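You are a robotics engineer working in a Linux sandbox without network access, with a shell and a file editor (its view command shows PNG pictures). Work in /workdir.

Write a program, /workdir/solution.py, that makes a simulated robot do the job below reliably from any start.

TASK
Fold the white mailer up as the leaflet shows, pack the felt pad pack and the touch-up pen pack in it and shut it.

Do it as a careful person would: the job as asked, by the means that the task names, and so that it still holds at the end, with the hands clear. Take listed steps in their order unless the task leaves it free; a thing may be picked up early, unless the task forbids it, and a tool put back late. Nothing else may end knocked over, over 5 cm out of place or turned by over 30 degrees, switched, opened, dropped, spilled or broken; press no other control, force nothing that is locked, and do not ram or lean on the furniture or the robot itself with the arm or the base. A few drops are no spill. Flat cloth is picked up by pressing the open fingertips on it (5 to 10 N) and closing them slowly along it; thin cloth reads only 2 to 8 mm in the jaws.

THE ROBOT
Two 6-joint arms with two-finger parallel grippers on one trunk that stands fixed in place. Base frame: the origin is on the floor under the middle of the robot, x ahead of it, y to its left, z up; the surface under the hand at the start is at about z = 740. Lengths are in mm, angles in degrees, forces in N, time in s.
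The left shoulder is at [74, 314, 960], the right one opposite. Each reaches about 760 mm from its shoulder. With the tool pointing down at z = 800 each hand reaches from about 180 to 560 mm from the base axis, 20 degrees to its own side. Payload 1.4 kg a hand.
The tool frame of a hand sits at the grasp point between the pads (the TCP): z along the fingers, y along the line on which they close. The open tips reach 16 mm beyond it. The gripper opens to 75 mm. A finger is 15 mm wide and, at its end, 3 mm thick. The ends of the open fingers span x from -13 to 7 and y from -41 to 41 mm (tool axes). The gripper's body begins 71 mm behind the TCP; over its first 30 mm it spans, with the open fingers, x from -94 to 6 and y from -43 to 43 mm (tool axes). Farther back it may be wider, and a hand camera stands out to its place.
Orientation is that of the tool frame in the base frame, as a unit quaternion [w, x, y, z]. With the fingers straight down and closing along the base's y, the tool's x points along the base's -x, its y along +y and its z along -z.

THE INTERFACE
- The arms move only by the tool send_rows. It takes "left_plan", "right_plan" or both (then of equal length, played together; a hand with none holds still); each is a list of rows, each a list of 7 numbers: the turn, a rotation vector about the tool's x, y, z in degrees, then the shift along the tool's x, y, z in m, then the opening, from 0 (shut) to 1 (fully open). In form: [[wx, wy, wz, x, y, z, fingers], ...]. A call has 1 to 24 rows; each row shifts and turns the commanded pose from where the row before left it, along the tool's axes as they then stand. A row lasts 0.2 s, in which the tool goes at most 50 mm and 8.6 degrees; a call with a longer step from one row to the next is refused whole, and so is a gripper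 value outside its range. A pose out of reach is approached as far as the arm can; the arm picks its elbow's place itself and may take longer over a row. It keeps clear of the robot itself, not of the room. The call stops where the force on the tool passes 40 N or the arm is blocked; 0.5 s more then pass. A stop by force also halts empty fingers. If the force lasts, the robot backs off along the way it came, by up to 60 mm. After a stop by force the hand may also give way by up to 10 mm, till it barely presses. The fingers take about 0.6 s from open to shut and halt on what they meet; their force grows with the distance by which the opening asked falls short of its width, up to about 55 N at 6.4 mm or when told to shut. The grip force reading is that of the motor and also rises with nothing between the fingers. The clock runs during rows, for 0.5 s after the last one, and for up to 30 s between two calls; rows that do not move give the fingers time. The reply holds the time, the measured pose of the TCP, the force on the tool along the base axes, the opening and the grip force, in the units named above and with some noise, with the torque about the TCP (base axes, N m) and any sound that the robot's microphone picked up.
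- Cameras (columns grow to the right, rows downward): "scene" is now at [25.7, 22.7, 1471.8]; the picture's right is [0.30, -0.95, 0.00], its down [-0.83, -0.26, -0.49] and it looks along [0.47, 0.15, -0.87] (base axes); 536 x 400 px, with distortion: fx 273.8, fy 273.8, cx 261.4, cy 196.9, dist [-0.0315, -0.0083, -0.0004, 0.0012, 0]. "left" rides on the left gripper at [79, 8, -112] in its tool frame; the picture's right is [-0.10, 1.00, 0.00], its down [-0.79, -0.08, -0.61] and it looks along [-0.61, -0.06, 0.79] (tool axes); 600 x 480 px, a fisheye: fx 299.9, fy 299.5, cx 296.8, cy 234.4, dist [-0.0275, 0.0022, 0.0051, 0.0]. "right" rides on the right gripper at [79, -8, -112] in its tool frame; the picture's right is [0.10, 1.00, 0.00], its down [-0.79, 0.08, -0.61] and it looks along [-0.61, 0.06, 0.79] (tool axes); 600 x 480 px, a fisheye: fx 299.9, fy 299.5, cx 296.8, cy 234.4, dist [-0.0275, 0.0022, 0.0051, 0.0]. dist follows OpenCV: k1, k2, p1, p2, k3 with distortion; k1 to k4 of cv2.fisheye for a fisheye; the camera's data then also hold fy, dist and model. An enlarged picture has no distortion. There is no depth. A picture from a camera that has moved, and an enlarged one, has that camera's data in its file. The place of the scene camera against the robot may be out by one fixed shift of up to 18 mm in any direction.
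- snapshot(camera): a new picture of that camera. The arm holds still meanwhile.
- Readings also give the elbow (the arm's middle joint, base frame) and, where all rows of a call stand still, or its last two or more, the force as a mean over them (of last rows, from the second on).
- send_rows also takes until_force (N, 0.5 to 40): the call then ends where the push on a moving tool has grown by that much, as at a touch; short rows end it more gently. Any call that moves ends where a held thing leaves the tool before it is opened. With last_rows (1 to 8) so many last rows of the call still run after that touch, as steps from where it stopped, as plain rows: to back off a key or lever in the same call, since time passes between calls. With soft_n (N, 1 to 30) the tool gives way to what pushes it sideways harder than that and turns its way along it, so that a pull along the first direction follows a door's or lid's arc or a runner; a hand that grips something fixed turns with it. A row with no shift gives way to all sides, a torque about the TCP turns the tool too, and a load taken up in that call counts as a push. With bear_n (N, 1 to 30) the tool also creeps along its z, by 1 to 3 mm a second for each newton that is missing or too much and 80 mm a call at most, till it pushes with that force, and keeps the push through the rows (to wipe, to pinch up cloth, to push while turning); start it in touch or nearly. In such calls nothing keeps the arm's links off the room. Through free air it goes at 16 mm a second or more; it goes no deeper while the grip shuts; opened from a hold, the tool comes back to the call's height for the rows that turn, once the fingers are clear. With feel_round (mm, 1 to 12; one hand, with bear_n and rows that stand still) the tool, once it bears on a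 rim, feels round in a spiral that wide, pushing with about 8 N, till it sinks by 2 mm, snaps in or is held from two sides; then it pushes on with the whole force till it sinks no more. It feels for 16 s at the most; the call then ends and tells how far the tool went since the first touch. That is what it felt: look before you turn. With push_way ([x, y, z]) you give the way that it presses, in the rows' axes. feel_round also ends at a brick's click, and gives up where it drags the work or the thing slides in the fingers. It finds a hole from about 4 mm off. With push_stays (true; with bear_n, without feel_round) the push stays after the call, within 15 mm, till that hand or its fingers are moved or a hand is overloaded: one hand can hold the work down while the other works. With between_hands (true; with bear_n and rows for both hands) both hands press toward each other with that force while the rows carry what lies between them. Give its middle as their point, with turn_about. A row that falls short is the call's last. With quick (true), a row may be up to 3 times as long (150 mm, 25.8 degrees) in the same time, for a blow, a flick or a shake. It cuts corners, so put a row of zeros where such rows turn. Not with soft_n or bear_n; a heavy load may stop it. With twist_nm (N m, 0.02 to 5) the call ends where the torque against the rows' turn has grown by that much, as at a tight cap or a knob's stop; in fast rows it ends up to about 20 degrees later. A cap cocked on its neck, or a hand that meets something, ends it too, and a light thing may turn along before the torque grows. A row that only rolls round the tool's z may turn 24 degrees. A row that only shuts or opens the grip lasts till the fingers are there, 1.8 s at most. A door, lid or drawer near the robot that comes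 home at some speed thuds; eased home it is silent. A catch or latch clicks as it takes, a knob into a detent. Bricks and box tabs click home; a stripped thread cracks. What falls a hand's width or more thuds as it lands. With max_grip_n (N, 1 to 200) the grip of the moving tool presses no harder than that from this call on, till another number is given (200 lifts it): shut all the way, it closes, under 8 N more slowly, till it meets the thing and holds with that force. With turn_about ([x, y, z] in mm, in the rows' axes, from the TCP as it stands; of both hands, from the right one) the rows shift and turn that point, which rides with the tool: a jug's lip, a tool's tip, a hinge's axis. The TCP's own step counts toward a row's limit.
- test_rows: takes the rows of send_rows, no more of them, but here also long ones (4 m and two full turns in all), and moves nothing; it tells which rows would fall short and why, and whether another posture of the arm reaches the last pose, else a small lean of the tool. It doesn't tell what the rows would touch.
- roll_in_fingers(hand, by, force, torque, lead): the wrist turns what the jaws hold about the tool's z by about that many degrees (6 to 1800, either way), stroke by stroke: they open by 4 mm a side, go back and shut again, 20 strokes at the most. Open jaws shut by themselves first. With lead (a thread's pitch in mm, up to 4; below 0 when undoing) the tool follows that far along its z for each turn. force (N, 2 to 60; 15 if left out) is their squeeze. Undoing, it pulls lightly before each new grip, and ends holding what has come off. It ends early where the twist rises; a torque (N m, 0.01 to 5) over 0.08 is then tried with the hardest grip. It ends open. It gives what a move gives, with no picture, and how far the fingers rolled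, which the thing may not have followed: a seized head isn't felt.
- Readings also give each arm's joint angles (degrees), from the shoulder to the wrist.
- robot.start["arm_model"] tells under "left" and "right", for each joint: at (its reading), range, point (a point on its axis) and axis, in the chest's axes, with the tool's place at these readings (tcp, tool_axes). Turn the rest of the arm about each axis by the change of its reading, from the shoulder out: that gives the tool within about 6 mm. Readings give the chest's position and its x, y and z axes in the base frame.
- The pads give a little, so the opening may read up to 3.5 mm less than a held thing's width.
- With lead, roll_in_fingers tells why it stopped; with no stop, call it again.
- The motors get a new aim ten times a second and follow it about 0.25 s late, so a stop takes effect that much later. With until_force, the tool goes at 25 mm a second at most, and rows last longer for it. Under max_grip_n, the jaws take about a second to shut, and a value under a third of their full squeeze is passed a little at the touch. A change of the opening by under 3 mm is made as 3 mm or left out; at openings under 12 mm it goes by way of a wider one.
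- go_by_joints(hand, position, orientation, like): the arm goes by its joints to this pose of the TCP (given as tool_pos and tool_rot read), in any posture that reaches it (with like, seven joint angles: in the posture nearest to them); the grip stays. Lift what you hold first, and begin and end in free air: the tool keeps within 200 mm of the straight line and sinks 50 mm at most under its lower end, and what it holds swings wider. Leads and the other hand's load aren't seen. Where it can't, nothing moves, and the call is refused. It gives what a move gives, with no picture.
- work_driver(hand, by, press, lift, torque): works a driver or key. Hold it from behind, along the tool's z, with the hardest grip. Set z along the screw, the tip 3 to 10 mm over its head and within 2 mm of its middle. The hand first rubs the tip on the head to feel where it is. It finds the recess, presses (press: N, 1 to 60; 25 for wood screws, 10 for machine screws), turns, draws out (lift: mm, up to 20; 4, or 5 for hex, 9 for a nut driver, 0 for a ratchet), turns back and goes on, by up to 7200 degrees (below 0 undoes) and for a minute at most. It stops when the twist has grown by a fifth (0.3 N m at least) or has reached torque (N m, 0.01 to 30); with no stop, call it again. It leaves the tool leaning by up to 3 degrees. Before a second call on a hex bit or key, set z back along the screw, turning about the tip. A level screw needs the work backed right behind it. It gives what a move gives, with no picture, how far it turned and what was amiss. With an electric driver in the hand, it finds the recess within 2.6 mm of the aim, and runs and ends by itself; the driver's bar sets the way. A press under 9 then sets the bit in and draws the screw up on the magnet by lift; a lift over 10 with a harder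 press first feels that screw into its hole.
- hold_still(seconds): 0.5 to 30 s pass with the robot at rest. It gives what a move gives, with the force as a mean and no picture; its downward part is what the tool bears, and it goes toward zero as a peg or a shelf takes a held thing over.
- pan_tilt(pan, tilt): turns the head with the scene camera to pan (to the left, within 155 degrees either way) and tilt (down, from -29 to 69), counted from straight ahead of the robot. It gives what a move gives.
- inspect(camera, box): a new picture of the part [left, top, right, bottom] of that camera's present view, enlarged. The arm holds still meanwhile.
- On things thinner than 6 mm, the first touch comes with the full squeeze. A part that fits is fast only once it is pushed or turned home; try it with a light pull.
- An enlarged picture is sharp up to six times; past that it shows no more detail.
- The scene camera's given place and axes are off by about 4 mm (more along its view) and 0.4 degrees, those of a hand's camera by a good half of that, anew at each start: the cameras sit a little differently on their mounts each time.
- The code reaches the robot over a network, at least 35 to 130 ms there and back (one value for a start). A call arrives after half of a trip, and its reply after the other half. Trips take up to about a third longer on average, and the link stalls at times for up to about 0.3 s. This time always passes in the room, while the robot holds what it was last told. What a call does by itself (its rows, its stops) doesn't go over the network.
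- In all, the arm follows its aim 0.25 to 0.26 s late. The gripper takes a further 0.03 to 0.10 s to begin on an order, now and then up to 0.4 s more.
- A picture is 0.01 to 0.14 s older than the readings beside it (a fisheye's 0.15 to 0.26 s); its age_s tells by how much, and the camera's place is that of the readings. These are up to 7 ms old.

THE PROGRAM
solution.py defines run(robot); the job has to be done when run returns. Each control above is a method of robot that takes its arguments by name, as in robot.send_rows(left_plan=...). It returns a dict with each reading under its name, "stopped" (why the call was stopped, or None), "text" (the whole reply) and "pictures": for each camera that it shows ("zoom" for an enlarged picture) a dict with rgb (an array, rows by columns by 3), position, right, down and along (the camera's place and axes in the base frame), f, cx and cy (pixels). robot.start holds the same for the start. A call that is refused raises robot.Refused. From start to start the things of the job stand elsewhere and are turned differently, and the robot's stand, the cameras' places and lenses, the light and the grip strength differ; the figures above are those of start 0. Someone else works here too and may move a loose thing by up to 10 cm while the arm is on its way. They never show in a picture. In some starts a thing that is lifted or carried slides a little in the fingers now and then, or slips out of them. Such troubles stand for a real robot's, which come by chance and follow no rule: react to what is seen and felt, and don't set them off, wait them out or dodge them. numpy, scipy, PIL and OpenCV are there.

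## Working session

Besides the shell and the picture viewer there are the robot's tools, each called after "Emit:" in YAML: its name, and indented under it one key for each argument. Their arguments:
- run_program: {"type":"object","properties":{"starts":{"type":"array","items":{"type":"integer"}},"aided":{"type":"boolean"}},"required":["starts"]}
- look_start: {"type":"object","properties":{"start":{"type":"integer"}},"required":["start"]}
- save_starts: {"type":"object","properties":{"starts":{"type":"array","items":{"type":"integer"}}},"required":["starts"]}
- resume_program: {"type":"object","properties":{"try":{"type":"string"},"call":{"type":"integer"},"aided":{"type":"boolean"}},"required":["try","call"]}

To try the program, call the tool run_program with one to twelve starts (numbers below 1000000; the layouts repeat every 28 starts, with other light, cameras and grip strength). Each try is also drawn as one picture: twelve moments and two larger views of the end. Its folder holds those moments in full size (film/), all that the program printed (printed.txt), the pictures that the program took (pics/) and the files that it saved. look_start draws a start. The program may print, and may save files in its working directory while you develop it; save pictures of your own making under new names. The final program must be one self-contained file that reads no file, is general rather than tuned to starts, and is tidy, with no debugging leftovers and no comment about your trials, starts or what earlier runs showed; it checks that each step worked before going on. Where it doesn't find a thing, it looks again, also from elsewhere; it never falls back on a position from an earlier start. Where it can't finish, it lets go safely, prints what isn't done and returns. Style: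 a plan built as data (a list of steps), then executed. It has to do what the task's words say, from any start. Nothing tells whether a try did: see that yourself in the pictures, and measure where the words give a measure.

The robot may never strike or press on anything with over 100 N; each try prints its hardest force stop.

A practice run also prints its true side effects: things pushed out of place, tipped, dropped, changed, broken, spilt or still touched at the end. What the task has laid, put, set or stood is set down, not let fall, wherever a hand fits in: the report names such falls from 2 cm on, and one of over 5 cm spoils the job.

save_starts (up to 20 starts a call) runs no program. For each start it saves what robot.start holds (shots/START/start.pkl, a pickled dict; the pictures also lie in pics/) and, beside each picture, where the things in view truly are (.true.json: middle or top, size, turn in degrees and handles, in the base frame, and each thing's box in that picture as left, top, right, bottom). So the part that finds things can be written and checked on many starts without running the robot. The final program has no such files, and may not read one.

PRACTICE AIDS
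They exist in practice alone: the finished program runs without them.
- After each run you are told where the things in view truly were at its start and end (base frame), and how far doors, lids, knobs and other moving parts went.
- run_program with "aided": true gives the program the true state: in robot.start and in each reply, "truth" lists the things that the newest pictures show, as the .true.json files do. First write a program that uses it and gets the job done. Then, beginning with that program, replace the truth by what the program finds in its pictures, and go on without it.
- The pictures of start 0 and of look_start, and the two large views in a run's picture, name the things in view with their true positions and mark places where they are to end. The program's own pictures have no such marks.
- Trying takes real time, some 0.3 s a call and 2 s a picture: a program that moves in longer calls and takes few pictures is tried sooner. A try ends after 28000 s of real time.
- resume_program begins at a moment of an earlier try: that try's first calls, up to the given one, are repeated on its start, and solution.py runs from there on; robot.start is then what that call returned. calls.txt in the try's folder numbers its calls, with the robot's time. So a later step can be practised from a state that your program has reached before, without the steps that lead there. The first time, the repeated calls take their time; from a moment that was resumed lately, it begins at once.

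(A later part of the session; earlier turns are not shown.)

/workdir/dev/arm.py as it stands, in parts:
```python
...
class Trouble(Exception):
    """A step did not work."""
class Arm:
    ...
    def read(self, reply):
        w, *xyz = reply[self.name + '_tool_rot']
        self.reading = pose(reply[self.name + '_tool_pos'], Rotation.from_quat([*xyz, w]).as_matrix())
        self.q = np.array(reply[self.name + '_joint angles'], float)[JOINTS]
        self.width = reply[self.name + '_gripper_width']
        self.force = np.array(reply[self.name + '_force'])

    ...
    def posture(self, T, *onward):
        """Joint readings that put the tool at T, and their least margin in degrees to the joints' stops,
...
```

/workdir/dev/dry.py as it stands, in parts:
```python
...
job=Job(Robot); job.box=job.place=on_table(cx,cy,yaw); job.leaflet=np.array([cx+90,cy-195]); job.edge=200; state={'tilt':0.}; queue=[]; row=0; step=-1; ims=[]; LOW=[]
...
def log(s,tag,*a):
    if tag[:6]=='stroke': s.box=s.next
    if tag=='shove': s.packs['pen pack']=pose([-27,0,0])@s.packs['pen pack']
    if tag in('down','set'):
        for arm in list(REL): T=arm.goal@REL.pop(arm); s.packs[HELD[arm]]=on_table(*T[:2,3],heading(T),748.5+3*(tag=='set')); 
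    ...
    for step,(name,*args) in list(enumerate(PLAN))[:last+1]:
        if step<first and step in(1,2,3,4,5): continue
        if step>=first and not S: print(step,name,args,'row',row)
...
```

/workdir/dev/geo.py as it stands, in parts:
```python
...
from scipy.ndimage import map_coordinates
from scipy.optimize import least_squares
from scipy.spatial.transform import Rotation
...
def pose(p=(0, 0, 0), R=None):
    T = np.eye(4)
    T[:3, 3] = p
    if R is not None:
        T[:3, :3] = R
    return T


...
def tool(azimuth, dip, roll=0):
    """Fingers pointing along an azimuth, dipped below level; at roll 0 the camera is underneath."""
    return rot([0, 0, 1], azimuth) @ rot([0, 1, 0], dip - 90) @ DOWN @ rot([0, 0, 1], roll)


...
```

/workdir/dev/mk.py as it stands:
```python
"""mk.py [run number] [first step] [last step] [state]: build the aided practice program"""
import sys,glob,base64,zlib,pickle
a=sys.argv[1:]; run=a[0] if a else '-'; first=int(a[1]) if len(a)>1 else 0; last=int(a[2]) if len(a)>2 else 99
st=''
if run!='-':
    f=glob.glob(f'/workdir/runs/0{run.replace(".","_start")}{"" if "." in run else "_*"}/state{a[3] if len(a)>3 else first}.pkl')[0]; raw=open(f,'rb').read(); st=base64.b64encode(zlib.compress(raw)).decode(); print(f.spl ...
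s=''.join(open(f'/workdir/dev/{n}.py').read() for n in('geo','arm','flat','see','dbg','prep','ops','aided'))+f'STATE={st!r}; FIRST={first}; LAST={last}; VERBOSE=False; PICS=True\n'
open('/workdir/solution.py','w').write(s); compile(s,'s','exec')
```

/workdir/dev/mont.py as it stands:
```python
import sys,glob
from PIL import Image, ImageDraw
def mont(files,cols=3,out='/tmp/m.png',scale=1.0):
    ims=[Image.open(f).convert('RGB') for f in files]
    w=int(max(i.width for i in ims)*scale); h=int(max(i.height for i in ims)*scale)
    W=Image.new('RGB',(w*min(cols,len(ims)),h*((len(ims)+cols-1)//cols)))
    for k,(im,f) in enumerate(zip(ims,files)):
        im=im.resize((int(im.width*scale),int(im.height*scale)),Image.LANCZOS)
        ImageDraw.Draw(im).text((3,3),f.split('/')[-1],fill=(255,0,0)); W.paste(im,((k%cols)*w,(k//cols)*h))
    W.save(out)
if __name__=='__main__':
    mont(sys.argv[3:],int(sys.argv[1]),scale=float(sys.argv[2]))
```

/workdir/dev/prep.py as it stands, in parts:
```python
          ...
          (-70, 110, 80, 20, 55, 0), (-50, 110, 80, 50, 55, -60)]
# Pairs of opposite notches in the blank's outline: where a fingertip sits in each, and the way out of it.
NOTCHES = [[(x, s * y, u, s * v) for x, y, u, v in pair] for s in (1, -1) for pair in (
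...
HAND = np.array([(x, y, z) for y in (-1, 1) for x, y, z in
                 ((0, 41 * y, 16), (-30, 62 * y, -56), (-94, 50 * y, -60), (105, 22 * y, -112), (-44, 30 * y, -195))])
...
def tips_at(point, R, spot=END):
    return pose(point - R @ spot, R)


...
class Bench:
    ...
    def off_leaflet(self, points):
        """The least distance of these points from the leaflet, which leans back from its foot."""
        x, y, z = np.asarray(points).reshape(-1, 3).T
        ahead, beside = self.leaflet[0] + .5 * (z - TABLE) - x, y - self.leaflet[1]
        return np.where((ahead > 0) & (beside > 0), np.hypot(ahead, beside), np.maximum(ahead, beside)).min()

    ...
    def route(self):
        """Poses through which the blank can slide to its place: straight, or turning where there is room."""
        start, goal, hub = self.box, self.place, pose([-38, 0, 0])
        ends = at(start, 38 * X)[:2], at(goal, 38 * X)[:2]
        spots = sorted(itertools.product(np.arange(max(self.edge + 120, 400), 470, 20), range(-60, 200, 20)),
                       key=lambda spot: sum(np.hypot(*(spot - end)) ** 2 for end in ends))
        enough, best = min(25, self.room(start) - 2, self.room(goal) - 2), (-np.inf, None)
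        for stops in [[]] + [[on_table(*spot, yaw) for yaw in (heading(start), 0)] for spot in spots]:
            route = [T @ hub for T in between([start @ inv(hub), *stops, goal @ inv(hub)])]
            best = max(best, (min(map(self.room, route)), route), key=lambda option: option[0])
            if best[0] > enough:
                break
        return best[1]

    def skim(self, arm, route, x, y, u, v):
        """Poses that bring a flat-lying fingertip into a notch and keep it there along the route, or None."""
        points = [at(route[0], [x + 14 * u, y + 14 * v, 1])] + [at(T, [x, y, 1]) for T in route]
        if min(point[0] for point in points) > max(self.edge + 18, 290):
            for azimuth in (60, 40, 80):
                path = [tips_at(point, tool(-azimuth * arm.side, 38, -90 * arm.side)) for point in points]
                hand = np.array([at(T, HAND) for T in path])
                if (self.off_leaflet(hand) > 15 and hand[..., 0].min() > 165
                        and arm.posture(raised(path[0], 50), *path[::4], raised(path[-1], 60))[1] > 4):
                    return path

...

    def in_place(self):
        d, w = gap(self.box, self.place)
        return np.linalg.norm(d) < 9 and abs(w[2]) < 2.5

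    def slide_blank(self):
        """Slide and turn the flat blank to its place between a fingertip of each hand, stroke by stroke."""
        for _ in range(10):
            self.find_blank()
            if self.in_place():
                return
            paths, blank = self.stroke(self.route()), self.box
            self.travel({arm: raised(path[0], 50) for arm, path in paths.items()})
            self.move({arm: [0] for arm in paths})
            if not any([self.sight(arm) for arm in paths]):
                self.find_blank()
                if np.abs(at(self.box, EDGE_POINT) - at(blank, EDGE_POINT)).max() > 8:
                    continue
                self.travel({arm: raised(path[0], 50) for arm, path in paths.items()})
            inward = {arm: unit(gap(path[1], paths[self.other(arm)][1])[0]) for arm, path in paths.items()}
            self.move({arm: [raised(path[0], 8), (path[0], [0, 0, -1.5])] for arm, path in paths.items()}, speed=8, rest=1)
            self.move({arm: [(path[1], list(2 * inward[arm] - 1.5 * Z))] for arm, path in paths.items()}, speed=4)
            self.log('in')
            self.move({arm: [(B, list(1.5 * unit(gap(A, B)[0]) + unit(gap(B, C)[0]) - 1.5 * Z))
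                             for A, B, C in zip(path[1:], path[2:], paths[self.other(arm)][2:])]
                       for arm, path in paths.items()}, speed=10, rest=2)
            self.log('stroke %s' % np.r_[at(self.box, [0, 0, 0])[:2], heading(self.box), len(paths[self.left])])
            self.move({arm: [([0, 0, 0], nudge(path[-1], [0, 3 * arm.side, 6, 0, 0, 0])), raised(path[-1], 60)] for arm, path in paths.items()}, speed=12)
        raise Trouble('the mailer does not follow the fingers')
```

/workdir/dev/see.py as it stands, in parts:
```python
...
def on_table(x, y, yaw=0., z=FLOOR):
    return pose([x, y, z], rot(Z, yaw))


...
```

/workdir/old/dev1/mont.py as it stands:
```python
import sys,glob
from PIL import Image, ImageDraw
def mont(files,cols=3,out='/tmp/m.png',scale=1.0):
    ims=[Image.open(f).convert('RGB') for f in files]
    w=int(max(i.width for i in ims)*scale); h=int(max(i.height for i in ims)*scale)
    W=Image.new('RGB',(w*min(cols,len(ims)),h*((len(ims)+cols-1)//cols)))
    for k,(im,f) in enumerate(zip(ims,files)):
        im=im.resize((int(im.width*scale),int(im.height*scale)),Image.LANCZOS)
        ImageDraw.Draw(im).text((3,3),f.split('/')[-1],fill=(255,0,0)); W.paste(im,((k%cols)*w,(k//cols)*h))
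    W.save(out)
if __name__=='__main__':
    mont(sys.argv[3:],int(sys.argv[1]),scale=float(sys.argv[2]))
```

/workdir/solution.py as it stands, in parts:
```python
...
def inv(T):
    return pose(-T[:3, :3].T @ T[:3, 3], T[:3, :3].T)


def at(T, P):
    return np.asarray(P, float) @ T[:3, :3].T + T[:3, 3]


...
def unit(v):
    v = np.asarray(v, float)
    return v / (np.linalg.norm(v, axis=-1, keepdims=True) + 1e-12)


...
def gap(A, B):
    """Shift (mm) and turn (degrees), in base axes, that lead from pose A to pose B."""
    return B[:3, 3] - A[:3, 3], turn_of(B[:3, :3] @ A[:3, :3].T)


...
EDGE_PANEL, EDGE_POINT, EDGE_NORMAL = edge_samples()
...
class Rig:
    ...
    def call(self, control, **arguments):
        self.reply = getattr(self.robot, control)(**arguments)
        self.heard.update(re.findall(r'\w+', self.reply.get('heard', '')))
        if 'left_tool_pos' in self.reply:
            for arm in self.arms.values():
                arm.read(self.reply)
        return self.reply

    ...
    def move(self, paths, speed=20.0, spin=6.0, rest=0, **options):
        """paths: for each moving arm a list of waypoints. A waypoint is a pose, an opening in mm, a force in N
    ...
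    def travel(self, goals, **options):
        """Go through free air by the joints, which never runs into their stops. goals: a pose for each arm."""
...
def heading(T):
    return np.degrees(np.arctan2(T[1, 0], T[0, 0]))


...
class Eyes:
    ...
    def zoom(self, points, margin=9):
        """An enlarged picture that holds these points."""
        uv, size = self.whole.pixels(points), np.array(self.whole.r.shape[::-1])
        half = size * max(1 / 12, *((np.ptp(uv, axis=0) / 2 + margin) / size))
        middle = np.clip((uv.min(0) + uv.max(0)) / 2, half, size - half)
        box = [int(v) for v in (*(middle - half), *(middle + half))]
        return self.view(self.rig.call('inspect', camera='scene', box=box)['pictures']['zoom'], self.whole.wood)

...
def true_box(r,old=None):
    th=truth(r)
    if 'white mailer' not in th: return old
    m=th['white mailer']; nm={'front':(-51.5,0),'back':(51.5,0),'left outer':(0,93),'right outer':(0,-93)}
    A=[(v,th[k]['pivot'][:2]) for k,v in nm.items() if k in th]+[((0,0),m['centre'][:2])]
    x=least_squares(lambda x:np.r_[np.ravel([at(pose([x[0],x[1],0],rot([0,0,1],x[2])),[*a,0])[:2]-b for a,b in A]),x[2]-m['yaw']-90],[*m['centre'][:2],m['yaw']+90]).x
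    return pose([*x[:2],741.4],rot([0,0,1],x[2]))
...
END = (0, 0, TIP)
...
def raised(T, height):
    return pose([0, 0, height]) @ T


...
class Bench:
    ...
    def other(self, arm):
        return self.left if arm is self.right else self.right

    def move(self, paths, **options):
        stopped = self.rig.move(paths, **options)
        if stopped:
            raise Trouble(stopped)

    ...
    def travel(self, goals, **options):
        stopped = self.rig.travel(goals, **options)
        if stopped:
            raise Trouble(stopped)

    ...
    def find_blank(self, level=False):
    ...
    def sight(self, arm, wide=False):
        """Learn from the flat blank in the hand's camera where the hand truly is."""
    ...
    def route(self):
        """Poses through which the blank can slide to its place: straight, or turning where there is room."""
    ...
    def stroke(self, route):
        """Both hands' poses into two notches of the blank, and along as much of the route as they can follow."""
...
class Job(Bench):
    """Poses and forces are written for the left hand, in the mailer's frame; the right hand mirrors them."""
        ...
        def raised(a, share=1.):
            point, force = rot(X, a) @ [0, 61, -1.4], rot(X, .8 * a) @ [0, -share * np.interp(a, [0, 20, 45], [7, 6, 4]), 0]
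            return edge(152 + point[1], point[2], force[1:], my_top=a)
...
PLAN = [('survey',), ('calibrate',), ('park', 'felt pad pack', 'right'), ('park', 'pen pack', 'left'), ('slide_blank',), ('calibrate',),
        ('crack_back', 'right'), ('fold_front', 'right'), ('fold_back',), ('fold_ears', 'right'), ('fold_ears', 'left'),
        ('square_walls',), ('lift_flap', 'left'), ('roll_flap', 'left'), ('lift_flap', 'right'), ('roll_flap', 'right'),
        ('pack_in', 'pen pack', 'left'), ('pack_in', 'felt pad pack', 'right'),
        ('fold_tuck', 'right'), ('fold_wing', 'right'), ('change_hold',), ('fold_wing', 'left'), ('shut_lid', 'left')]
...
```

View /workdir/runs/061_start10/film.png

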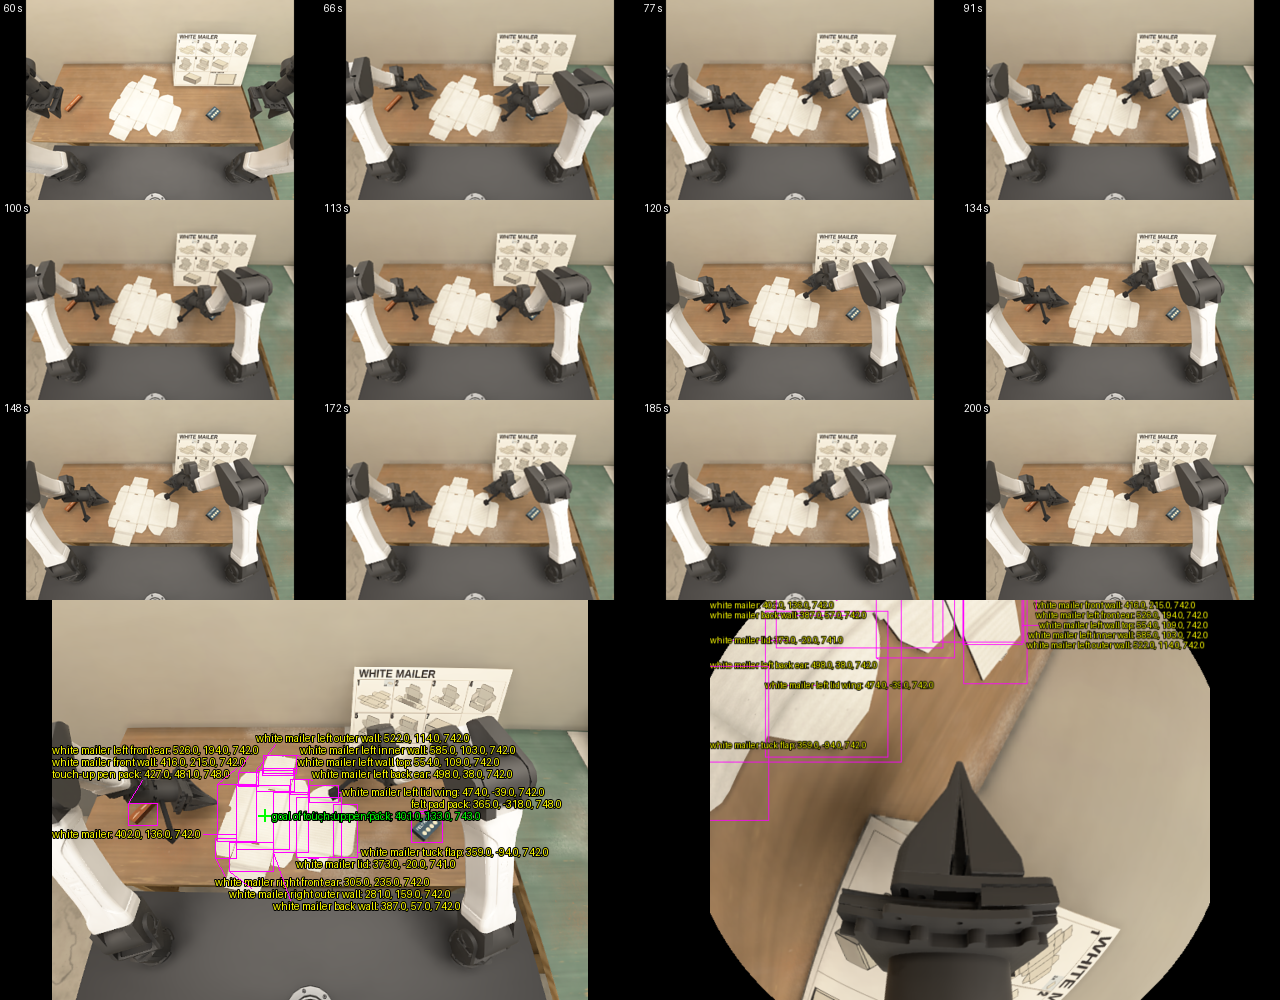

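```bash
cd /workdir/dev; cat exp.py; cat body.py | head -40
```

```text
G=np.array([(x,y,1.5) for x in range(-100,260,6) for y in range(-210,211,6) if any(cv2.pointPolygonTest(p[3].astype('f4'),(x,y),False)>=0 for p in PANELS.values())])
G=G[np.linalg.norm(G[:,None,:2]-EDGE_POINT[:,:2],axis=2).min(1)>17]
def experiment(self):
    def box(): 
        self.eyes.zoom(at(self.box,EDGE_POINT)); self.true=true_box(self.rig.reply,self.true); self.box=self.gauge@self.true
    for N,ff,az,dip,turn_,shift in((5,.5,90,50,-40,(0,0)),(5,.5,90,50,40,(0,0)),(2.5,.5,90,50,-40,(0,0)),(9,.5,90,50,40,(0,0)),(5,.5,70,50,-40,(0,0)),(5,.2,90,50,-40,(0,0)),(5,.8,90,50,-30,(0,0)),(5,.5,90,50,0,(-50,0)),(5,.5,90,50,0,(0,60)),(5,.5,90,50,0,(40,-60))):
        B=self.box; hub=pose(38*X); goal=slid(B@hub,[*shift,turn_]); goal[:2,3]=[450,60] if turn_ else goal[:2,3]
        route=[T@inv(hub) for T in between([B@hub,goal])]; paths={}; P=at(route[len(route)//2],G)
        for arm in(self.left,self.right):
            R=tool(-az*arm.side,dip); g=G[np.argmax(arm.side*P[:,1]-.8*np.abs(P[:,0]-440))]
            paths[arm]=[tips_at(at(T,g),R,lowest(R,0)) for T in route]
        try:
            self.travel({a:raised(p[0],50) for a,p in paths.items()}); self.move({a:[0] for a in paths})
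            self.move({a:[p[0],[0,0,-N]] for a,p in paths.items()},speed=8,rest=1); p0={a:at(a.now,END) for a in paths}
            self.move({a:[(Q,list(ff*N*unit(gap(A,Q)[0])-N*Z)) for A,Q in zip(p,p[1:])] for a,p in paths.items()},speed=12,rest=2)
        except Trouble as e: print(str(e)[:60]); self.move({a:[raised(a.goal,60)] for a in paths}); box(); continue
        p1={a:at(a.now,END) for a in paths}
        self.move({a:[[0,0,0],raised(p[-1],60)] for a,p in paths.items()},speed=12); box()
        print(N,ff,az,turn_,shift,'got',round(heading(self.box)-heading(B)),gap(goal,self.box@hub)[0][:2].round(),'at',*[at(inv(B),p0[a])[:2].round() for a in paths],'slip',*[(at(inv(self.box),p1[a])-at(inv(B),p0[a]))[:2].round() for a in paths],'lag',*[(at(p[-1],END)-p1[a])[:2].round() for a,p in paths.items()])
Job.experiment=experiment; PLAN[FIRST]=('experiment',); LAST=FIRST+1
"""Offline design tool: convex parts of the arms, clearances, drawing."""
import numpy as np, cv2
from scipy.spatial import ConvexHull,cKDTree
from geo import *
def cube(x,y,z): return np.array(list(itertools.product(x,y,z)),float)
def cyl(a,b,r,n=10):
    a,b=np.array(a,float),np.array(b,float); d=unit(b-a); u=unit(np.cross(d,[.3,.5,.8])); v=np.cross(d,u)
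    ring=np.array([u*np.cos(t)+v*np.sin(t) for t in np.arange(n)*2*np.pi/n])*r/np.cos(np.pi/n)**.5
    return np.r_[a+ring,b+ring]
class Hull:
    def __init__(s,V):
        h=ConvexHull(V); s.V=V; eq=np.unique(h.equations.round(4),axis=0); s.N,s.d=eq[:,:3],eq[:,3]
        s.faces=[]
        for n,d in zip(s.N,s.d):
            P=V[np.abs(V@n+d)<.05]
            if len(P)<3: continue
            c=P.mean(0); u=unit(P[0]-c); v=np.cross(n,u); s.faces.append((P[np.argsort(np.arctan2((P-c)@v,(P-c)@u))],n))
        pts=[V]
        for P,n in s.faces:
            for a,b in zip(P,np.roll(P,-1,0)):
                k=int(np.linalg.norm(a-b)/6)+1; pts.append(a+(b-a)*np.arange(k)[:,None]/k)
        s.P=np.unique(np.concatenate(pts).round(1),axis=0); s.tree=cKDTree(s.P); s.c=V.mean(0); s.r=np.linalg.norm(V-s.c,axis=1).max()
    def sd(s,P): return (P@s.N.T+s.d).max(1)
def finger(sg):
    m=np.array([1,sg,1])
    a=np.array([[6,0,16],[-6,0,16],[6,3,16],[-6,3,16],[6,0,-20],[-30,0,-20],[6,10,-20],[-12,15,-20],[-30,5,-20]],float)
    b=np.array([[6,0,-20],[-30,0,-20],[6,10,-20],[-12,15,-20],[-30,5,-20],[6,0,-56],[6,22,-56],[-30,26,-56],[-86,0,-52],[-86,12,-56]],float)
    return Hull(a*m),Hull(b*m),Hull(cube((-90,6),(0,26),(-54,-71))*m)
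FING={s:finger(s) for s in(1,-1)}
BODY=Hull(cube((-94,6),(-43,43),(-71,-90))); MOT=Hull(cyl((-44,0,-90),(-44,0,-195),29)); LUG=Hull(cube((-90,-70),(-14,14),(-88,-112)))
CAM={s:Hull(np.r_[(cube((-12,12),(-12,12),(-22,2))@rot([0,1,0],-38).T)+[79,8*s,-112]]) for s in(1,-1)}
STALK={s:Hull(cyl((-15,0,-122),(85,8*s,-122),6,4)) for s in(1,-1)}
M5=Hull(cyl((0,0,30),(0,0,97),30)); BR=Hull(cube((-30,70),(-32,32),(22,45))); J4=Hull(cube((40,100),(-34,34),(-30,40)))
_c={}
def bar(L,r):
    k=(round(L),r)
    if k not in _c: _c[k]=Hull(cyl((0,0,0),(0,0,k[0]),r,8))
    return _c[k]
def frame(p,z,x=(.3,.5,.8)):
    z=unit(z); y=unit(np.cross(z,x)); return pose(p,np.c_[np.cross(y,z),y,z])
```

```bash
cd /workdir/dev; cat > exp.py <<'E'

def experiment(self):
    self.find_blank(); route=self.route(); paths=self.stroke(route)
    self.travel({arm: raised(path[0], 50) for arm, path in paths.items()})
    self.move({arm: [0] for arm in paths})
    [self.sight(arm) for arm in paths]
    def show(tag):
        for a in paths: self.rig.call('inspect',camera=a.name,box=[235,170,360,270])
        self.eyes.zoom(at(self.box,EDGE_POINT)); T=self.gauge@true_box(self.rig.reply)
        print(tag,T[:2,3],round(heading(T),1),*[(at(inv(T)@a.now,END).round(1),a.force) for a in paths])
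    inward = {arm: unit(gap(path[1], paths[self.other(arm)][1])[0]) for arm, path in paths.items()}
    self.move({arm: [raised(path[0], 8), (path[0], [0, 0, -1.5])] for arm, path in paths.items()}, speed=8, rest=1)
    show('down')
    self.move({arm: [(path[1], list(2 * inward[arm] - 1.5 * Z))] for arm, path in paths.items()}, speed=4)
    show('in')
    W={arm: [(B, list(1.5 * unit(gap(A, B)[0]) + unit(gap(B, C)[0]) - 1.5 * Z)) for A, B, C in zip(path[1:], path[2:], paths[self.other(arm)][2:])] for arm, path in paths.items()}
    for k in range(4):
        self.move({a:w[k:k+1] for a,w in W.items()},speed=10); show(k)
Job.experiment=experiment; PLAN[FIRST]=('experiment',); LAST=FIRST+1
E
python mk.py 59 4 5; cat exp.py >> ../solution.py
```

```text
059_start10 call 45
```

Emit:
resume_program:
  try: "059_start10"
  call: 45
  aided: true

```text
start 10: the program ran to its end; ended at 77 s after 30 calls; force stops 0; side effects: none; picture: runs/062_start10/film.png
truly, at the start (base frame, mm): white mailer middle [428.0, 120.0, 741.0], turned 158.0 degrees; felt pad pack middle [365.0, -318.0, 748.0], turned -48.0 degrees; white mailer inside top [426.0, 116.0, 743.0], turned 158.0 degrees; touch-up pen pack middle [378.0, 398.0, 748.0], turned 151.0 degrees; white mailer tuck flap middle [339.0, -97.0, 741.0], turned to -0.0 degrees (shut 90.0, open 0.0); white mailer lid middle [367.0, -27.0, 741.0], turned to -0.0 degrees (shut 90.0, open 0.0); white mailer right lid wing middle [272.0, 12.0, 741.0], turned to 0.0 degrees (shut 90.0, open 0.0); white mailer left lid wing middle [462.0, -67.0, 741.0], turned to 0.0 degrees (shut 90.0, open 0.0); white mailer right front ear middle [354.0, 236.0, 741.0], turned to -0.0 degrees (shut 90.0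, open 0.0); white mailer back wall middle [397.0, 46.0, 741.0], turned to -0.0 degrees (shut 90.0, open 0.0); white mailer right outer wall middle [315.0, 167.0, 741.0], turned to -0.0 degrees (shut 90.0, open 0.0); white mailer right wall top middle [285.0, 179.0, 741.0], turned to -0.0 degrees (shut 90.0, open 0.0); white mailer right inner wall middle [256.0, 191.0, 741.0], turned to -0.0 degrees (shut 90.0, open 0.0); white mailer right back ear middle [294.0, 90.0, 741.0], turned to 0.0 degrees (shut 90.0, open 0.0); white mailer front wall middle [458.0, 194.0, 741.0], turned to 0.0 degrees (shut 90.0, open 0.0); white mailer left back ear middle [502.0, 4.0, 741.0], turned to 0.0 degrees (shut 90.0, open 0.0)
truly, at the end (base frame, mm): white mailer middle [426.0, 129.0, 742.0], turned 159.0 degrees; felt pad pack middle [365.0, -318.0, 748.0], turned -48.0 degrees; white mailer inside top [425.0, 125.0, 743.0], turned 159.0 degrees; touch-up pen pack middle [427.0, 481.0, 748.0], turned 151.0 degrees; white mailer left lid wing middle [464.0, -58.0, 742.0], turned to 0.0 degrees (shut 90.0, open 0.0); white mailer front wall middle [455.0, 203.0, 742.0], turned to -0.0 degrees (shut 90.0, open 0.0); white mailer lid middle [368.0, -20.0, 742.0], turned to -0.0 degrees (shut 90.0, open 0.0); white mailer tuck flap middle [341.0, -90.0, 742.0], turned to 0.0 degrees (shut 90.0, open 0.0); white mailer left back ear middle [502.0, 14.0, 742.0], turned to 0.0 degrees (shut 90.0, open 0.0); white mailer right front ear middle [350.0, 243.0, 742.0], turned to 0.0 degrees (shut 90.0, open 0.0); white mailer left front ear middle [560.0, 161.0, 742.0], turned to 0.0 degrees (shut 90.0, open 0.0); white mailer back wall middle [397.0, 53.0, 742.0], turned to 0.0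 degrees (shut 90.0, open 0.0); white mailer right outer wall middle [312.0, 173.0, 742.0], turned to -0.0 degrees (shut 90.0, open 0.0); white mailer left outer wall middle [540.0, 84.0, 742.0], turned to 0.0 degrees (shut 90.0, open 0.0); white mailer left wall top middle [571.0, 72.0, 742.0], turned to 0.0 degrees (shut 90.0, open 0.0); white mailer right wall top middle [282.0, 185.0, 742.0], turned to 0.0 degrees (shut 90.0, open 0.0)
truly, parts that move: white mailer tuck flap turns from 90 (shut) to 0 (open) degrees: -0 at the start, -0 to -0 on the way, 0 at the end; white mailer lid turns from 90 (shut) to 0 (open) degrees: -0 at the start, -0 to -0 on the way, -0 at the end; white mailer right lid wing turns from 90 (shut) to 0 (open) degrees: 0 at the start, 0 to 0 on the way, 0 at the end; white mailer left lid wing turns from 90 (shut) to 0 (open) degrees: 0 at the start, 0 to 0 on the way, 0 at the end; white mailer right front ear turns from 90 (shut) to 0 (open) degrees: -0 at the start, -0 to -0 on the way, 0 at the end; white mailer back wall turns from 90 (shut) to 0 (open) degrees: -0 at the start, -0 to -0 on the way, 0 at the end; white mailer right outer wall turns from 90 (shut) to 0 (open) degrees: -0 at the start, -0 to -0 on the way, -0 at the end; white mailer right wall top turns from 90 (shut) to 0 (open) degrees: -0 at the start, -0 to -0 on the way, 0 at the end
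down [417.2 124.6] -112.6 (array([-117.1,   -0.9,   -1.3]), array([-2. ,  1.8,  2.4])) (array([218.7,  91.1,  -1. ]), array([-1.9, -0.3,  2.2]))
in [412.4 126.2] -112.0 (array([-103. ,    5.5,   -0.9]), array([0.6, 3.3, 0.2])) (array([208.8,  84.2,   0.7]), array([ 1.6, -1.4,  0.9]))
0 [415.2 132. ] -111.8 (array([-108.2,    8.2,   -1. ]), array([ 1.9, -0.4, -0.3])) (array([202.5,  83.9,   2.5]), array([ 0. , -0.9,  2.1]))
1 [415.2 132.2] -111.6 (array([-121.4,   11. ,   -0.8]), array([-1.9, -1.3,  0.3])) (array([191.1,  84.4,   2.5]), array([-0.1, -0.9,  1.4]))
2 [415.2 132.2] -111.5 (array([-132.4,   12.5,   -1.1]), array([-0.5, -1. ,  0.9])) (array([179.8,  85. ,   2.8]), array([-0.8, -0.4,  1.2]))
3 [415.4 132.8] -111.2 (array([-128.8,    1.2,   -1.1]), array([ 2.8,  0.4, -1.1])) (array([174.5, 102.5,   2.4]), array([-2. , -0.5,  1.5]))
end call 75
```

```bash
cd /workdir/runs/062_start10/pics; ls *zoom.png | tr '\n' ' '; python /workdir/dev/mont.py 3 0.6 $(ls *zoom.png | sed -n 2,10p)
```

```text
059_zoom.png 066_zoom.png 067_zoom.png 068_zoom.png 071_zoom.png 072_zoom.png 073_zoom.png 075_zoom.png 076_zoom.png 077_zoom.png 079_zoom.png 080_zoom.png 081_zoom.png 083_zoom.png 084_zoom.png 085_zoom.png 087_zoom.png 088_zoom.png 089_zoom.png 
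```

View /tmp/m.png

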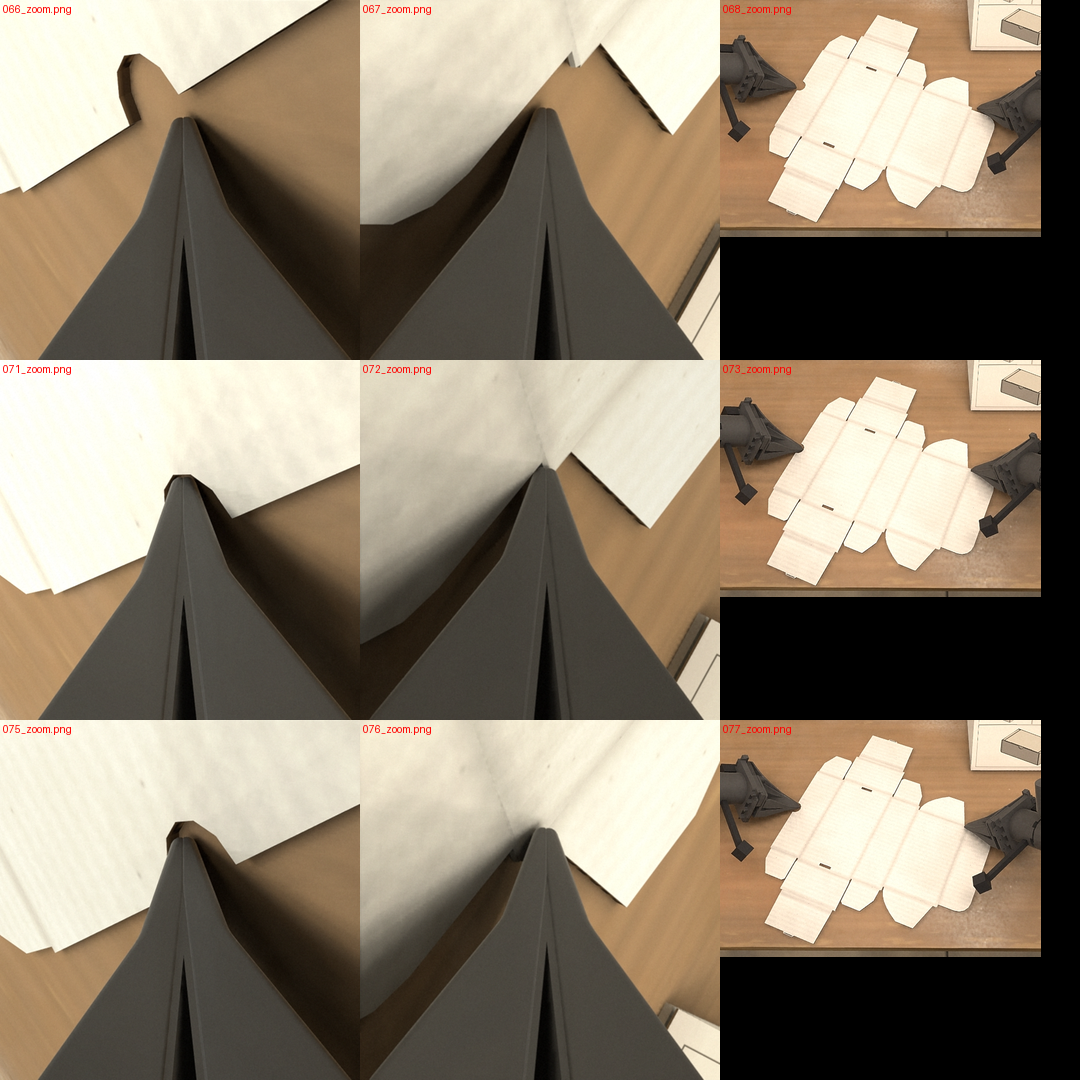

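```bash
cd /workdir/dev; python - <<'E'
import re
s=open('prep.py').read()
a=s.index("# Pairs of opposite notches"); b=s.index("HAND = ")
s=s[:a]+'''# Places on the blank's cut edges with room for a fingertip, and the way in which it pushes there.
RIMS = np.array([[(x, s * y, 1), (u, s * v, 0)] for s in (1, -1) for x, y, u, v in (
    (47.5, 185, -1, 0), (-47.5, 185, 1, 0), (30, 213, 0, -1), (-25, 213, 0, -1), (-77, 136.6, 0, -1),
    (77, 136.6, 0, -1), (-109.4, 72, 1, 0), (-109.4, 30, 1, 0), (169, 130.3, 0, -1), (193, 106, -.94, -.33),
    (144, 124, .55, -.83), (228, 77, 0, -1), (259.8, 35, -1, 0))])
HUB, GYRATION = np.array([38., 0, 0]), 130.  # the middle of the blank's weight, and how far it spreads
'''+s[b:]
s=s.replace("pose([-38, 0, 0])","pose(-HUB)").replace("at(start, 38 * X)[:2], at(goal, 38 * X)[:2]","at(start, HUB)[:2], at(goal, HUB)[:2]")
a=s.index("    def skim(self"); b=s.index("    def in_place")
s=s[:a]+'''    def skim(self, arm, route, point, push):
        """Poses that keep a flat-lying fingertip against this place of the edge, as far along the route as may be."""
        best = []
        for azimuth in (60, 40, 80, 95):
            R, path, q = tool(-azimuth * arm.side, 38, -90 * arm.side), [], None
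            for T in route:
                way = T[:3, :3] @ push
                ahead = way @ unit(R[:, 2] * (X + Y))
                tip = at(T, point) - way * (6 * abs(way @ R[:, 0]) + max(.5 * ahead, -5 * ahead))
                poses = [tips_at(tip - back * way, R) for back in ((0,) if path else (12, 0))]
                hand = np.array([at(P, HAND) for P in poses])
                if (ahead < -.2 or hand[:, :2, 0].min() < max(self.edge + 5, 275) or hand[..., 0].min() < 165
                        or self.off_leaflet(hand) < 15):
                    break
                path += poses
            while len(path) > max(len(best), 2) and arm.posture(raised(path[0], 50), *path[::4], raised(path[-1], 60))[1] < 4:
                del path[-2:]
            best = max(best, path, key=len)
        return best

    def stroke(self, route):
        """Both hands' poses that push the blank along as much of the route as they can."""
        twists = [gap(np.eye(4), inv(A @ pose(HUB)) @ B @ pose(HUB)) for A, B in zip(route, route[1:])]
        needs = [np.r_[unit([*d[:2], np.radians(w[2]) * GYRATION]), 0, 0, 0, 0] for d, w in twists]
        cones = [[(*f[:2], np.cross(point - HUB, f)[2] / GYRATION) for f in (push + np.cross(Z * mu, push) for mu in (-.4, .4))]
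                 for point, push in RIMS]
        paths = {arm: [self.skim(arm, route, *rim) for rim in RIMS] for arm in (self.left, self.right)}
        best = (0, None)
        for i, j in itertools.permutations(range(len(RIMS)), 2):
            left, right = paths[self.left][i], paths[self.right][j]
            line = unit(RIMS[j, 0] - RIMS[i, 0])
            if min(line @ RIMS[i, 1], -line @ RIMS[j, 1]) > .65:
                continue  # the two fingers would jam the card between them
            gain = 0
            for k, (need, L, R) in enumerate(zip(needs, left[2:], right[2:])):
                miss = nnls(np.r_[np.array(cones[i] + cones[j]).T, .06 * np.eye(4)], need)[1]
                if miss > (.2 if k > 2 else .6) or min(at(L, END)[1] - at(R, END)[1], at(left[0], END)[1] - at(right[0], END)[1]) < 50:
                    break
                gain += (1 - miss) ** 4
                if gain > best[0]:
                    best = gain, {self.left: left[:k + 3], self.right: right[:k + 3]}
        if best[1] is None:
            raise Trouble('the mailer lies out of reach')
        return best[1]

'''+s[b:]
a=s.index("            inward = "); b=s.index("        raise Trouble('the mailer does not follow")
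s=s[:a]+'''            (self.rig.move({arm: [raised(path[0], 8), (path[0], [0, 0, -1.5])] for arm, path in paths.items()}, speed=8, rest=1)
             or self.rig.move({arm: [(B, list(1.2 * unit(gap(A, B)[0]) - 1.5 * Z)) for A, B in zip(path, path[1:])]
                               for arm, path in paths.items()}, speed=8, rest=2))
            self.log('stroke %s' % np.r_[at(self.box, [0, 0, 0])[:2], heading(self.box), len(paths[self.left])])
            self.move({arm: [([0, 0, 0], raised(pose(-4 * unit(gap(*path[-2:])[0])) @ arm.goal, 5)), raised(arm.goal, 60)]
                       for arm, path in paths.items()}, speed=12)
'''+s[b:]
s=s.replace("for _ in range(10):\n            self.find_blank()","for _ in range(16):\n            self.find_blank()")
open('prep.py','w').write(s)
s=open('geo.py').read().replace("import least_squares","import least_squares, nnls"); open('geo.py','w').write(s)
E
for s in 10 1; do ( time python dry.py 2 4 s:$s l:3 ) 2>&1 | cut -c1-170 | grep -v '^$\|user\|sys' & done; wait
```

```text
START 1 edge 302.0 leaflet [ 617. -140.] place [440.  55.]
   parked felt pad pack [ 420. -350.] True
   parked pen pack [420. 460.] True
   stroke to [485.  90.] -128 room 25
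   p329 rows 215-228: Rtip-/left wing:-3@224 Ltip+/right inner:-3@219 
   stroke to [474.  96.] -108 room 25
   p329 rows 252-268: Rtip-/left wing:-3@259 Ltip+/right inner:-3@259 
   stroke to [468.  98.] -98 room 25
   p329 rows 302-312: Rtip-/tuck:-3@306 Ltip+/front:-3@307 Ltip+/right front ear:-3@309 
   stroke to [445.  94.] -64 room 25
   p329 rows 346-364: Rtip-/left inner:-3@358 Ltip+/front:-3@356 Ltip+/right front ear:-3@361 
   stroke to [424.  60.] 0 room 26
   p329 rows 413-443: Rtip-/lid:-3@439 Rtip-/right wing:-3@424 Ltip+/left front ear:-3@417 
   stroke to [440.  55.] 0 room 65
   p329 rows 472-479: Ltip+/left inner:-3@474 Rtip-/right inner:-3@475 
real	0m18.041s
START 10 edge 198.0 leaflet [ 544. -107.] place [440.  88.]
   parked pen pack [420. 485.] True
   stroke to [434. 155.] -112 room 30
   p329 rows 130-139: Rtip-/tuck:-3@136 
   stroke to [434. 155.] -112 room 30
   stroke to [434. 155.] -112 room 30
   stroke to [434. 155.] -112 room 30
   stroke to [434. 155.] -112 room 30
   stroke to [434. 155.] -112 room 30
   stroke to [434. 155.] -112 room 30
   stroke to [434. 155.] -112 room 30
   stroke to [434. 155.] -112 room 30
   stroke to [434. 155.] -112 room 30
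   stroke to [434. 155.] -112 room 30
   stroke to [434. 155.] -112 room 30
   stroke to [434. 155.] -112 room 30
   stroke to [434. 155.] -112 room 30
   stroke to [434. 155.] -112 room 30
   stroke to [434. 155.] -112 room 30
TROUBLE the mailer does not follow the fingers ['prep334']
real	0m19.062s
```

```bash
cd /workdir/dev; cat > /tmp/d.py <<'E'
import sys; sys.argv=['dry.py','1','0','s:10']; sys.path.insert(0,'/workdir/dev')
exec(open('/workdir/dev/dry.py').read())
job.box=on_table(434,155,-112); job.packs['pen pack']=on_table(420,485,60,748.5)
r=job.route(); print([(T[:2,3].round(),round(heading(T))) for T in r[:4]],len(r))
for p,d in RIMS:
    print(p[:2],at(job.box,p)[:2],job.box[:2,:2]@d[:2]*10,[len(job.skim(a,r,p,d)) for a in(job.left,job.right)])
E
python /tmp/d.py
```

```text
START 10 edge 198.0 leaflet [ 544. -107.] place [440.  88.]
[(array([434., 155.]), -112), (array([434., 155.]), -112), (array([431., 156.]), -107), (array([428., 157.]), -102)] 31
[ 48. 185.] [588.  42.] [4. 9.] [0, 0]
[-48. 185.] [623. 130.] [-4. -9.] [32, 0]
[ 30. 213.] [620.  47.] [-9.  4.] [0, 3]
[-25. 213.] [641.  98.] [-9.  4.] [0, 2]
[-77. 137.] [589. 175.] [-9.  4.] [0, 2]
[ 77. 137.] [532.  32.] [-9.  4.] [0, 7]
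[-109.   72.] [542. 229.] [-4. -9.] [23, 0]
[-109.   30.] [503. 245.] [-4. -9.] [21, 0]
[169. 130.] [492. -51.] [-9.  4.] [0, 0]
[193. 106.] [460. -64.] [ 0. 10.] [0, 8]
[144. 124.] [495. -25.] [-10.  -2.] [30, 0]
[228.  77.] [420. -85.] [-9.  4.] [0, 4]
[260.  35.] [369. -99.] [4. 9.] [0, 9]
[  48. -185.] [245. 180.] [4. 9.] [0, 0]
[ -48. -185.] [280. 268.] [-4. -9.] [3, 0]
[  30. -213.] [225. 207.] [ 9. -4.] [0, 0]
[ -25. -213.] [246. 258.] [ 9. -4.] [0, 0]
[ -77. -137.] [336. 278.] [ 9. -4.] [7, 4]
[  77. -137.] [279. 135.] [ 9. -4.] [0, 0]
[-109.  -72.] [408. 283.] [-4. -9.] [14, 0]
[-109.  -30.] [447. 268.] [-4. -9.] [18, 0]
[ 169. -130.] [250.  47.] [ 9. -4.] [0, 0]
[ 193. -106.] [263.  16.] [7. 7.] [0, 0]
[ 144. -124.] [265.  68.] [ 6. -8.] [0, 0]
[228. -77.] [277. -28.] [ 9. -4.] [0, 0]
[260. -35.] [304. -73.] [4. 9.] [0, 11]
```

```bash
cd /workdir/dev; python - <<'E'
s=open('prep.py').read()
s=s.replace("""[[on_table(*spot, yaw) for yaw in (heading(start), 0)] for spot in spots]:
""","""[[on_table(*spot, yaw) for yaw in (heading(start), 0)] for spot in spots]:
            stops = stops[1:] if stops and np.hypot(*(stops[0][:2, 3] - ends[0])) < 16 else stops
""")
s=s.replace("""(ahead < -.2 or hand[:, :2, 0].min() < max(self.edge + 5, 275) or hand[..., 0].min() < 165
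                        or self.off_leaflet(hand) < 15):""","""ahead < -.2 or (hand[..., 0] < np.tile([max(self.edge + 5, 230), 165, 165, 140, 165], 2)).any() or self.off_leaflet(hand) < 15:""")
open('prep.py','w').write(s)
E
sed -i "s/if name=='park': print('   parked'.*/pass/" dry.py
cat > /tmp/all.sh <<'E'
for s in $*; do python dry.py 4 4 s:$s l:3 2>&1 | sed -E 's/ ?[LR]tip[+-]\/(left |right )?(front ear|back ear|inner|wing|tuck|front|lid|outer|top|back):-[0-4]@[0-9]+//g' | grep -v 'rows [0-9-]*: *$' | sed 's/   stroke to//; s/ room/r/' | tr -d '\n' | tr -s ' ' | cut -c1-700; echo; done
E
sed -i "s/if step<first and step in(1,2,3,4,5): continue/if step<first and step in(1,4,5)+(2,3)*(not S): continue/" dry.py
bash /tmp/all.sh 0 1 2 3 4 5 6 > /tmp/a.txt & bash /tmp/all.sh 7 8 9 10 11 12 13 > /tmp/b.txt; wait; cat /tmp/a.txt /tmp/b.txt
```

```text
START 0 edge 310.0 leaflet [ 710. -310.] place [440. 20.] [440. 20.] 0r 36

START 1 edge 302.0 leaflet [ 617. -140.] place [440. 55.] [485. 90.] -128r 25 [474. 96.] -108r 25 [464. 98.] -94r 25 [445. 94.] -64r 25 [424. 60.] 0r 26 [440. 55.] 0r 65

START 2 edge 246.0 leaflet [ 646. -310.] place [440. 20.] [447. 80.] -58r 102 [440. 20.] 0r 114

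START 3 edge 260.0 leaflet [ 600. -190.] place [440. 20.] [440. 20.] 0r 44

START 4 edge 196.0 leaflet [ 496. -110.] place [396. 85.] [359. 43.] 114r 41 [383. 70.] 114r 41 [407. 96.] 114r 41 [379. 92.] 64r 27 [372. 96.] 50r 27 [362. 117.] 5r 27 [396. 85.] 0r 54

START 5 edge 304.0 leaflet [ 604. -110.] place [440. 85.] pull in [421. 49.] 63r 28 [440. 85.] 0r 28

START 6 edge 302.0 leaflet [ 632. -170.] place [440. 25.] [440. 25.] 0r 43

START 7 edge 310.0 leaflet [ 620. -130.] place [440. 65.] [480. 103.] -142r 43 [433. 114.] -64r 43 [440. 65.] 0r 30

START 8 edge 262.0 leaflet [ 597. -180.] place [440. 20.] [440. 20.] 0r 44

START 9 edge 262.0 leaflet [ 662. -310.] place [440. 20.] [413. 7.] 64r 66 [440. 20.] 0r 107

START 10 edge 198.0 leaflet [ 544. -107.] place [440. 88.] [422. 158.] -93r 30 [403. 154.] -63r 30 [392. 115.] 0r 31 [440. 88.] 0r 58

START 11 edge 240.0 leaflet [ 585. -200.] place [440. 20.] [440. 20.] 0r 47

START 12 edge 248.0 leaflet [ 578. -170.] place [440. 25.] [440. 25.] 0r 40

START 13 edge 268.0 leaflet [ 578. -130.] place [440. 65.] [440. 65.] 0r 41
```

```bash
cd /workdir/dev; python mk.py 59 4 6
```

```text
059_start10 call 45
```

Emit:
resume_program:
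  try: "059_start10"
  call: 45
  aided: true

```text
start 10: the program ran to its end; ended at 187 s after 76 calls; force stops 2, the hardest at 40 N; side effects: none; picture: runs/063_start10/film.png
truly, at the start (base frame, mm): white mailer middle [428.0, 120.0, 741.0], turned 158.0 degrees; felt pad pack middle [365.0, -318.0, 748.0], turned -48.0 degrees; white mailer inside top [426.0, 116.0, 743.0], turned 158.0 degrees; touch-up pen pack middle [378.0, 398.0, 748.0], turned 151.0 degrees; white mailer tuck flap middle [339.0, -97.0, 741.0], turned to -0.0 degrees (shut 90.0, open 0.0); white mailer lid middle [367.0, -27.0, 741.0], turned to -0.0 degrees (shut 90.0, open 0.0); white mailer right lid wing middle [272.0, 12.0, 741.0], turned to 0.0 degrees (shut 90.0, open 0.0); white mailer left lid wing middle [462.0, -67.0, 741.0], turned to 0.0 degrees (shut 90.0, open 0.0); white mailer right front ear middle [354.0, 236.0, 741.0], turned to -0.0 degrees (shut 90.0, open 0.0); white mailer back wall middle [397.0, 46.0, 741.0], turned to -0.0 degrees (shut 90.0, open 0.0); white mailer right outer wall middle [315.0, 167.0, 741.0], turned to -0.0 degrees (shut 90.0, open 0.0); white mailer right wall top middle [285.0, 179.0, 741.0], turned to -0.0 degrees (shut 90.0, open 0.0); white mailer right inner wall middle [256.0, 191.0, 741.0], turned to -0.0 degrees (shut 90.0, open 0.0); white mailer right back ear middle [294.0, 90.0, 741.0], turned to 0.0 degrees (shut 90.0, open 0.0); white mailer front wall middle [458.0, 194.0, 741.0], turned to 0.0 degrees (shut 90.0, open 0.0); white mailer left back ear middle [502.0, 4.0, 741.0], turned to 0.0 degrees (shut 90.0, open 0.0)
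truly, at the end (base frame, mm): white mailer middle [401.0, 104.0, 742.0], turned -115.0 degrees; felt pad pack middle [365.0, -318.0, 748.0], turned -48.0 degrees; white mailer inside top [405.0, 102.0, 743.0], turned -115.0 degrees; touch-up pen pack middle [427.0, 481.0, 748.0], turned 151.0 degrees; white mailer right back ear middle [426.0, -31.0, 742.0], turned to 0.0 degrees (shut 90.0, open 0.0); white mailer right wall top middle [336.0, -37.0, 742.0], turned to 0.0 degrees (shut 90.0, open 0.0); white mailer right inner wall middle [323.0, -66.0, 742.0], turned to 0.0 degrees (shut 90.0, open 0.0); white mailer right front ear middle [282.0, 35.0, 742.0], turned to 0.0 degrees (shut 90.0, open 0.0); white mailer front wall middle [328.0, 137.0, 742.0], turned to 0.0 degrees (shut 90.0, open 0.0); white mailer right outer wall middle [350.0, -8.0, 742.0], turned to 0.0 degrees (shut 90.0, open 0.0); white mailer right lid wing middle [503.0, -57.0, 742.0], turned to 0.0 degrees (shut 90.0, open 0.0); white mailer back wall middle [474.0, 70.0, 742.0], turned to -0.0 degrees (shut 90.0, open 0.0); white mailer left front ear middle [376.0, 239.0, 742.0], turned to 0.0 degrees (shut 90.0, open 0.0); white mailer lid middle [546.0, 37.0, 741.0], turned to -0.0 degrees (shut 90.0, open 0.0); white mailer left outer wall middle [452.0, 215.0, 742.0], turned to 0.0 degrees (shut 90.0, open 0.0); white mailer tuck flap middle [614.0, 5.0, 742.0], turned to 0.0 degrees (shut 90.0, open 0.0)
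truly, parts that move: white mailer tuck flap turns from 90 (shut) to 0 (open) degrees: -0 at the start, -0 to -0 on the way, 0 at the end; white mailer lid turns from 90 (shut) to 0 (open) degrees: -0 at the start, -0 to -0 on the way, -0 at the end; white mailer right lid wing turns from 90 (shut) to 0 (open) degrees: 0 at the start, 0 to 0 on the way, 0 at the end; white mailer left lid wing turns from 90 (shut) to 0 (open) degrees: 0 at the start, 0 to 0 on the way, 0 at the end; white mailer right front ear turns from 90 (shut) to 0 (open) degrees: -0 at the start, -0 to -0 on the way, 0 at the end; white mailer back wall turns from 90 (shut) to 0 (open) degrees: -0 at the start, -0 to -0 on the way, -0 at the end; white mailer right outer wall turns from 90 (shut) to 0 (open) degrees: -0 at the start, -0 to -0 on the way, 0 at the end; white mailer right wall top turns from 90 (shut) to 0 (open) degrees: -0 at the start, -0 to -0 on the way, 0 at the end
TROUBLE 4 slide_blank row 1 (row 1: the arm would meet the robot's body; short by 6.0 mm and 0.0 degrees)
end call 121
```

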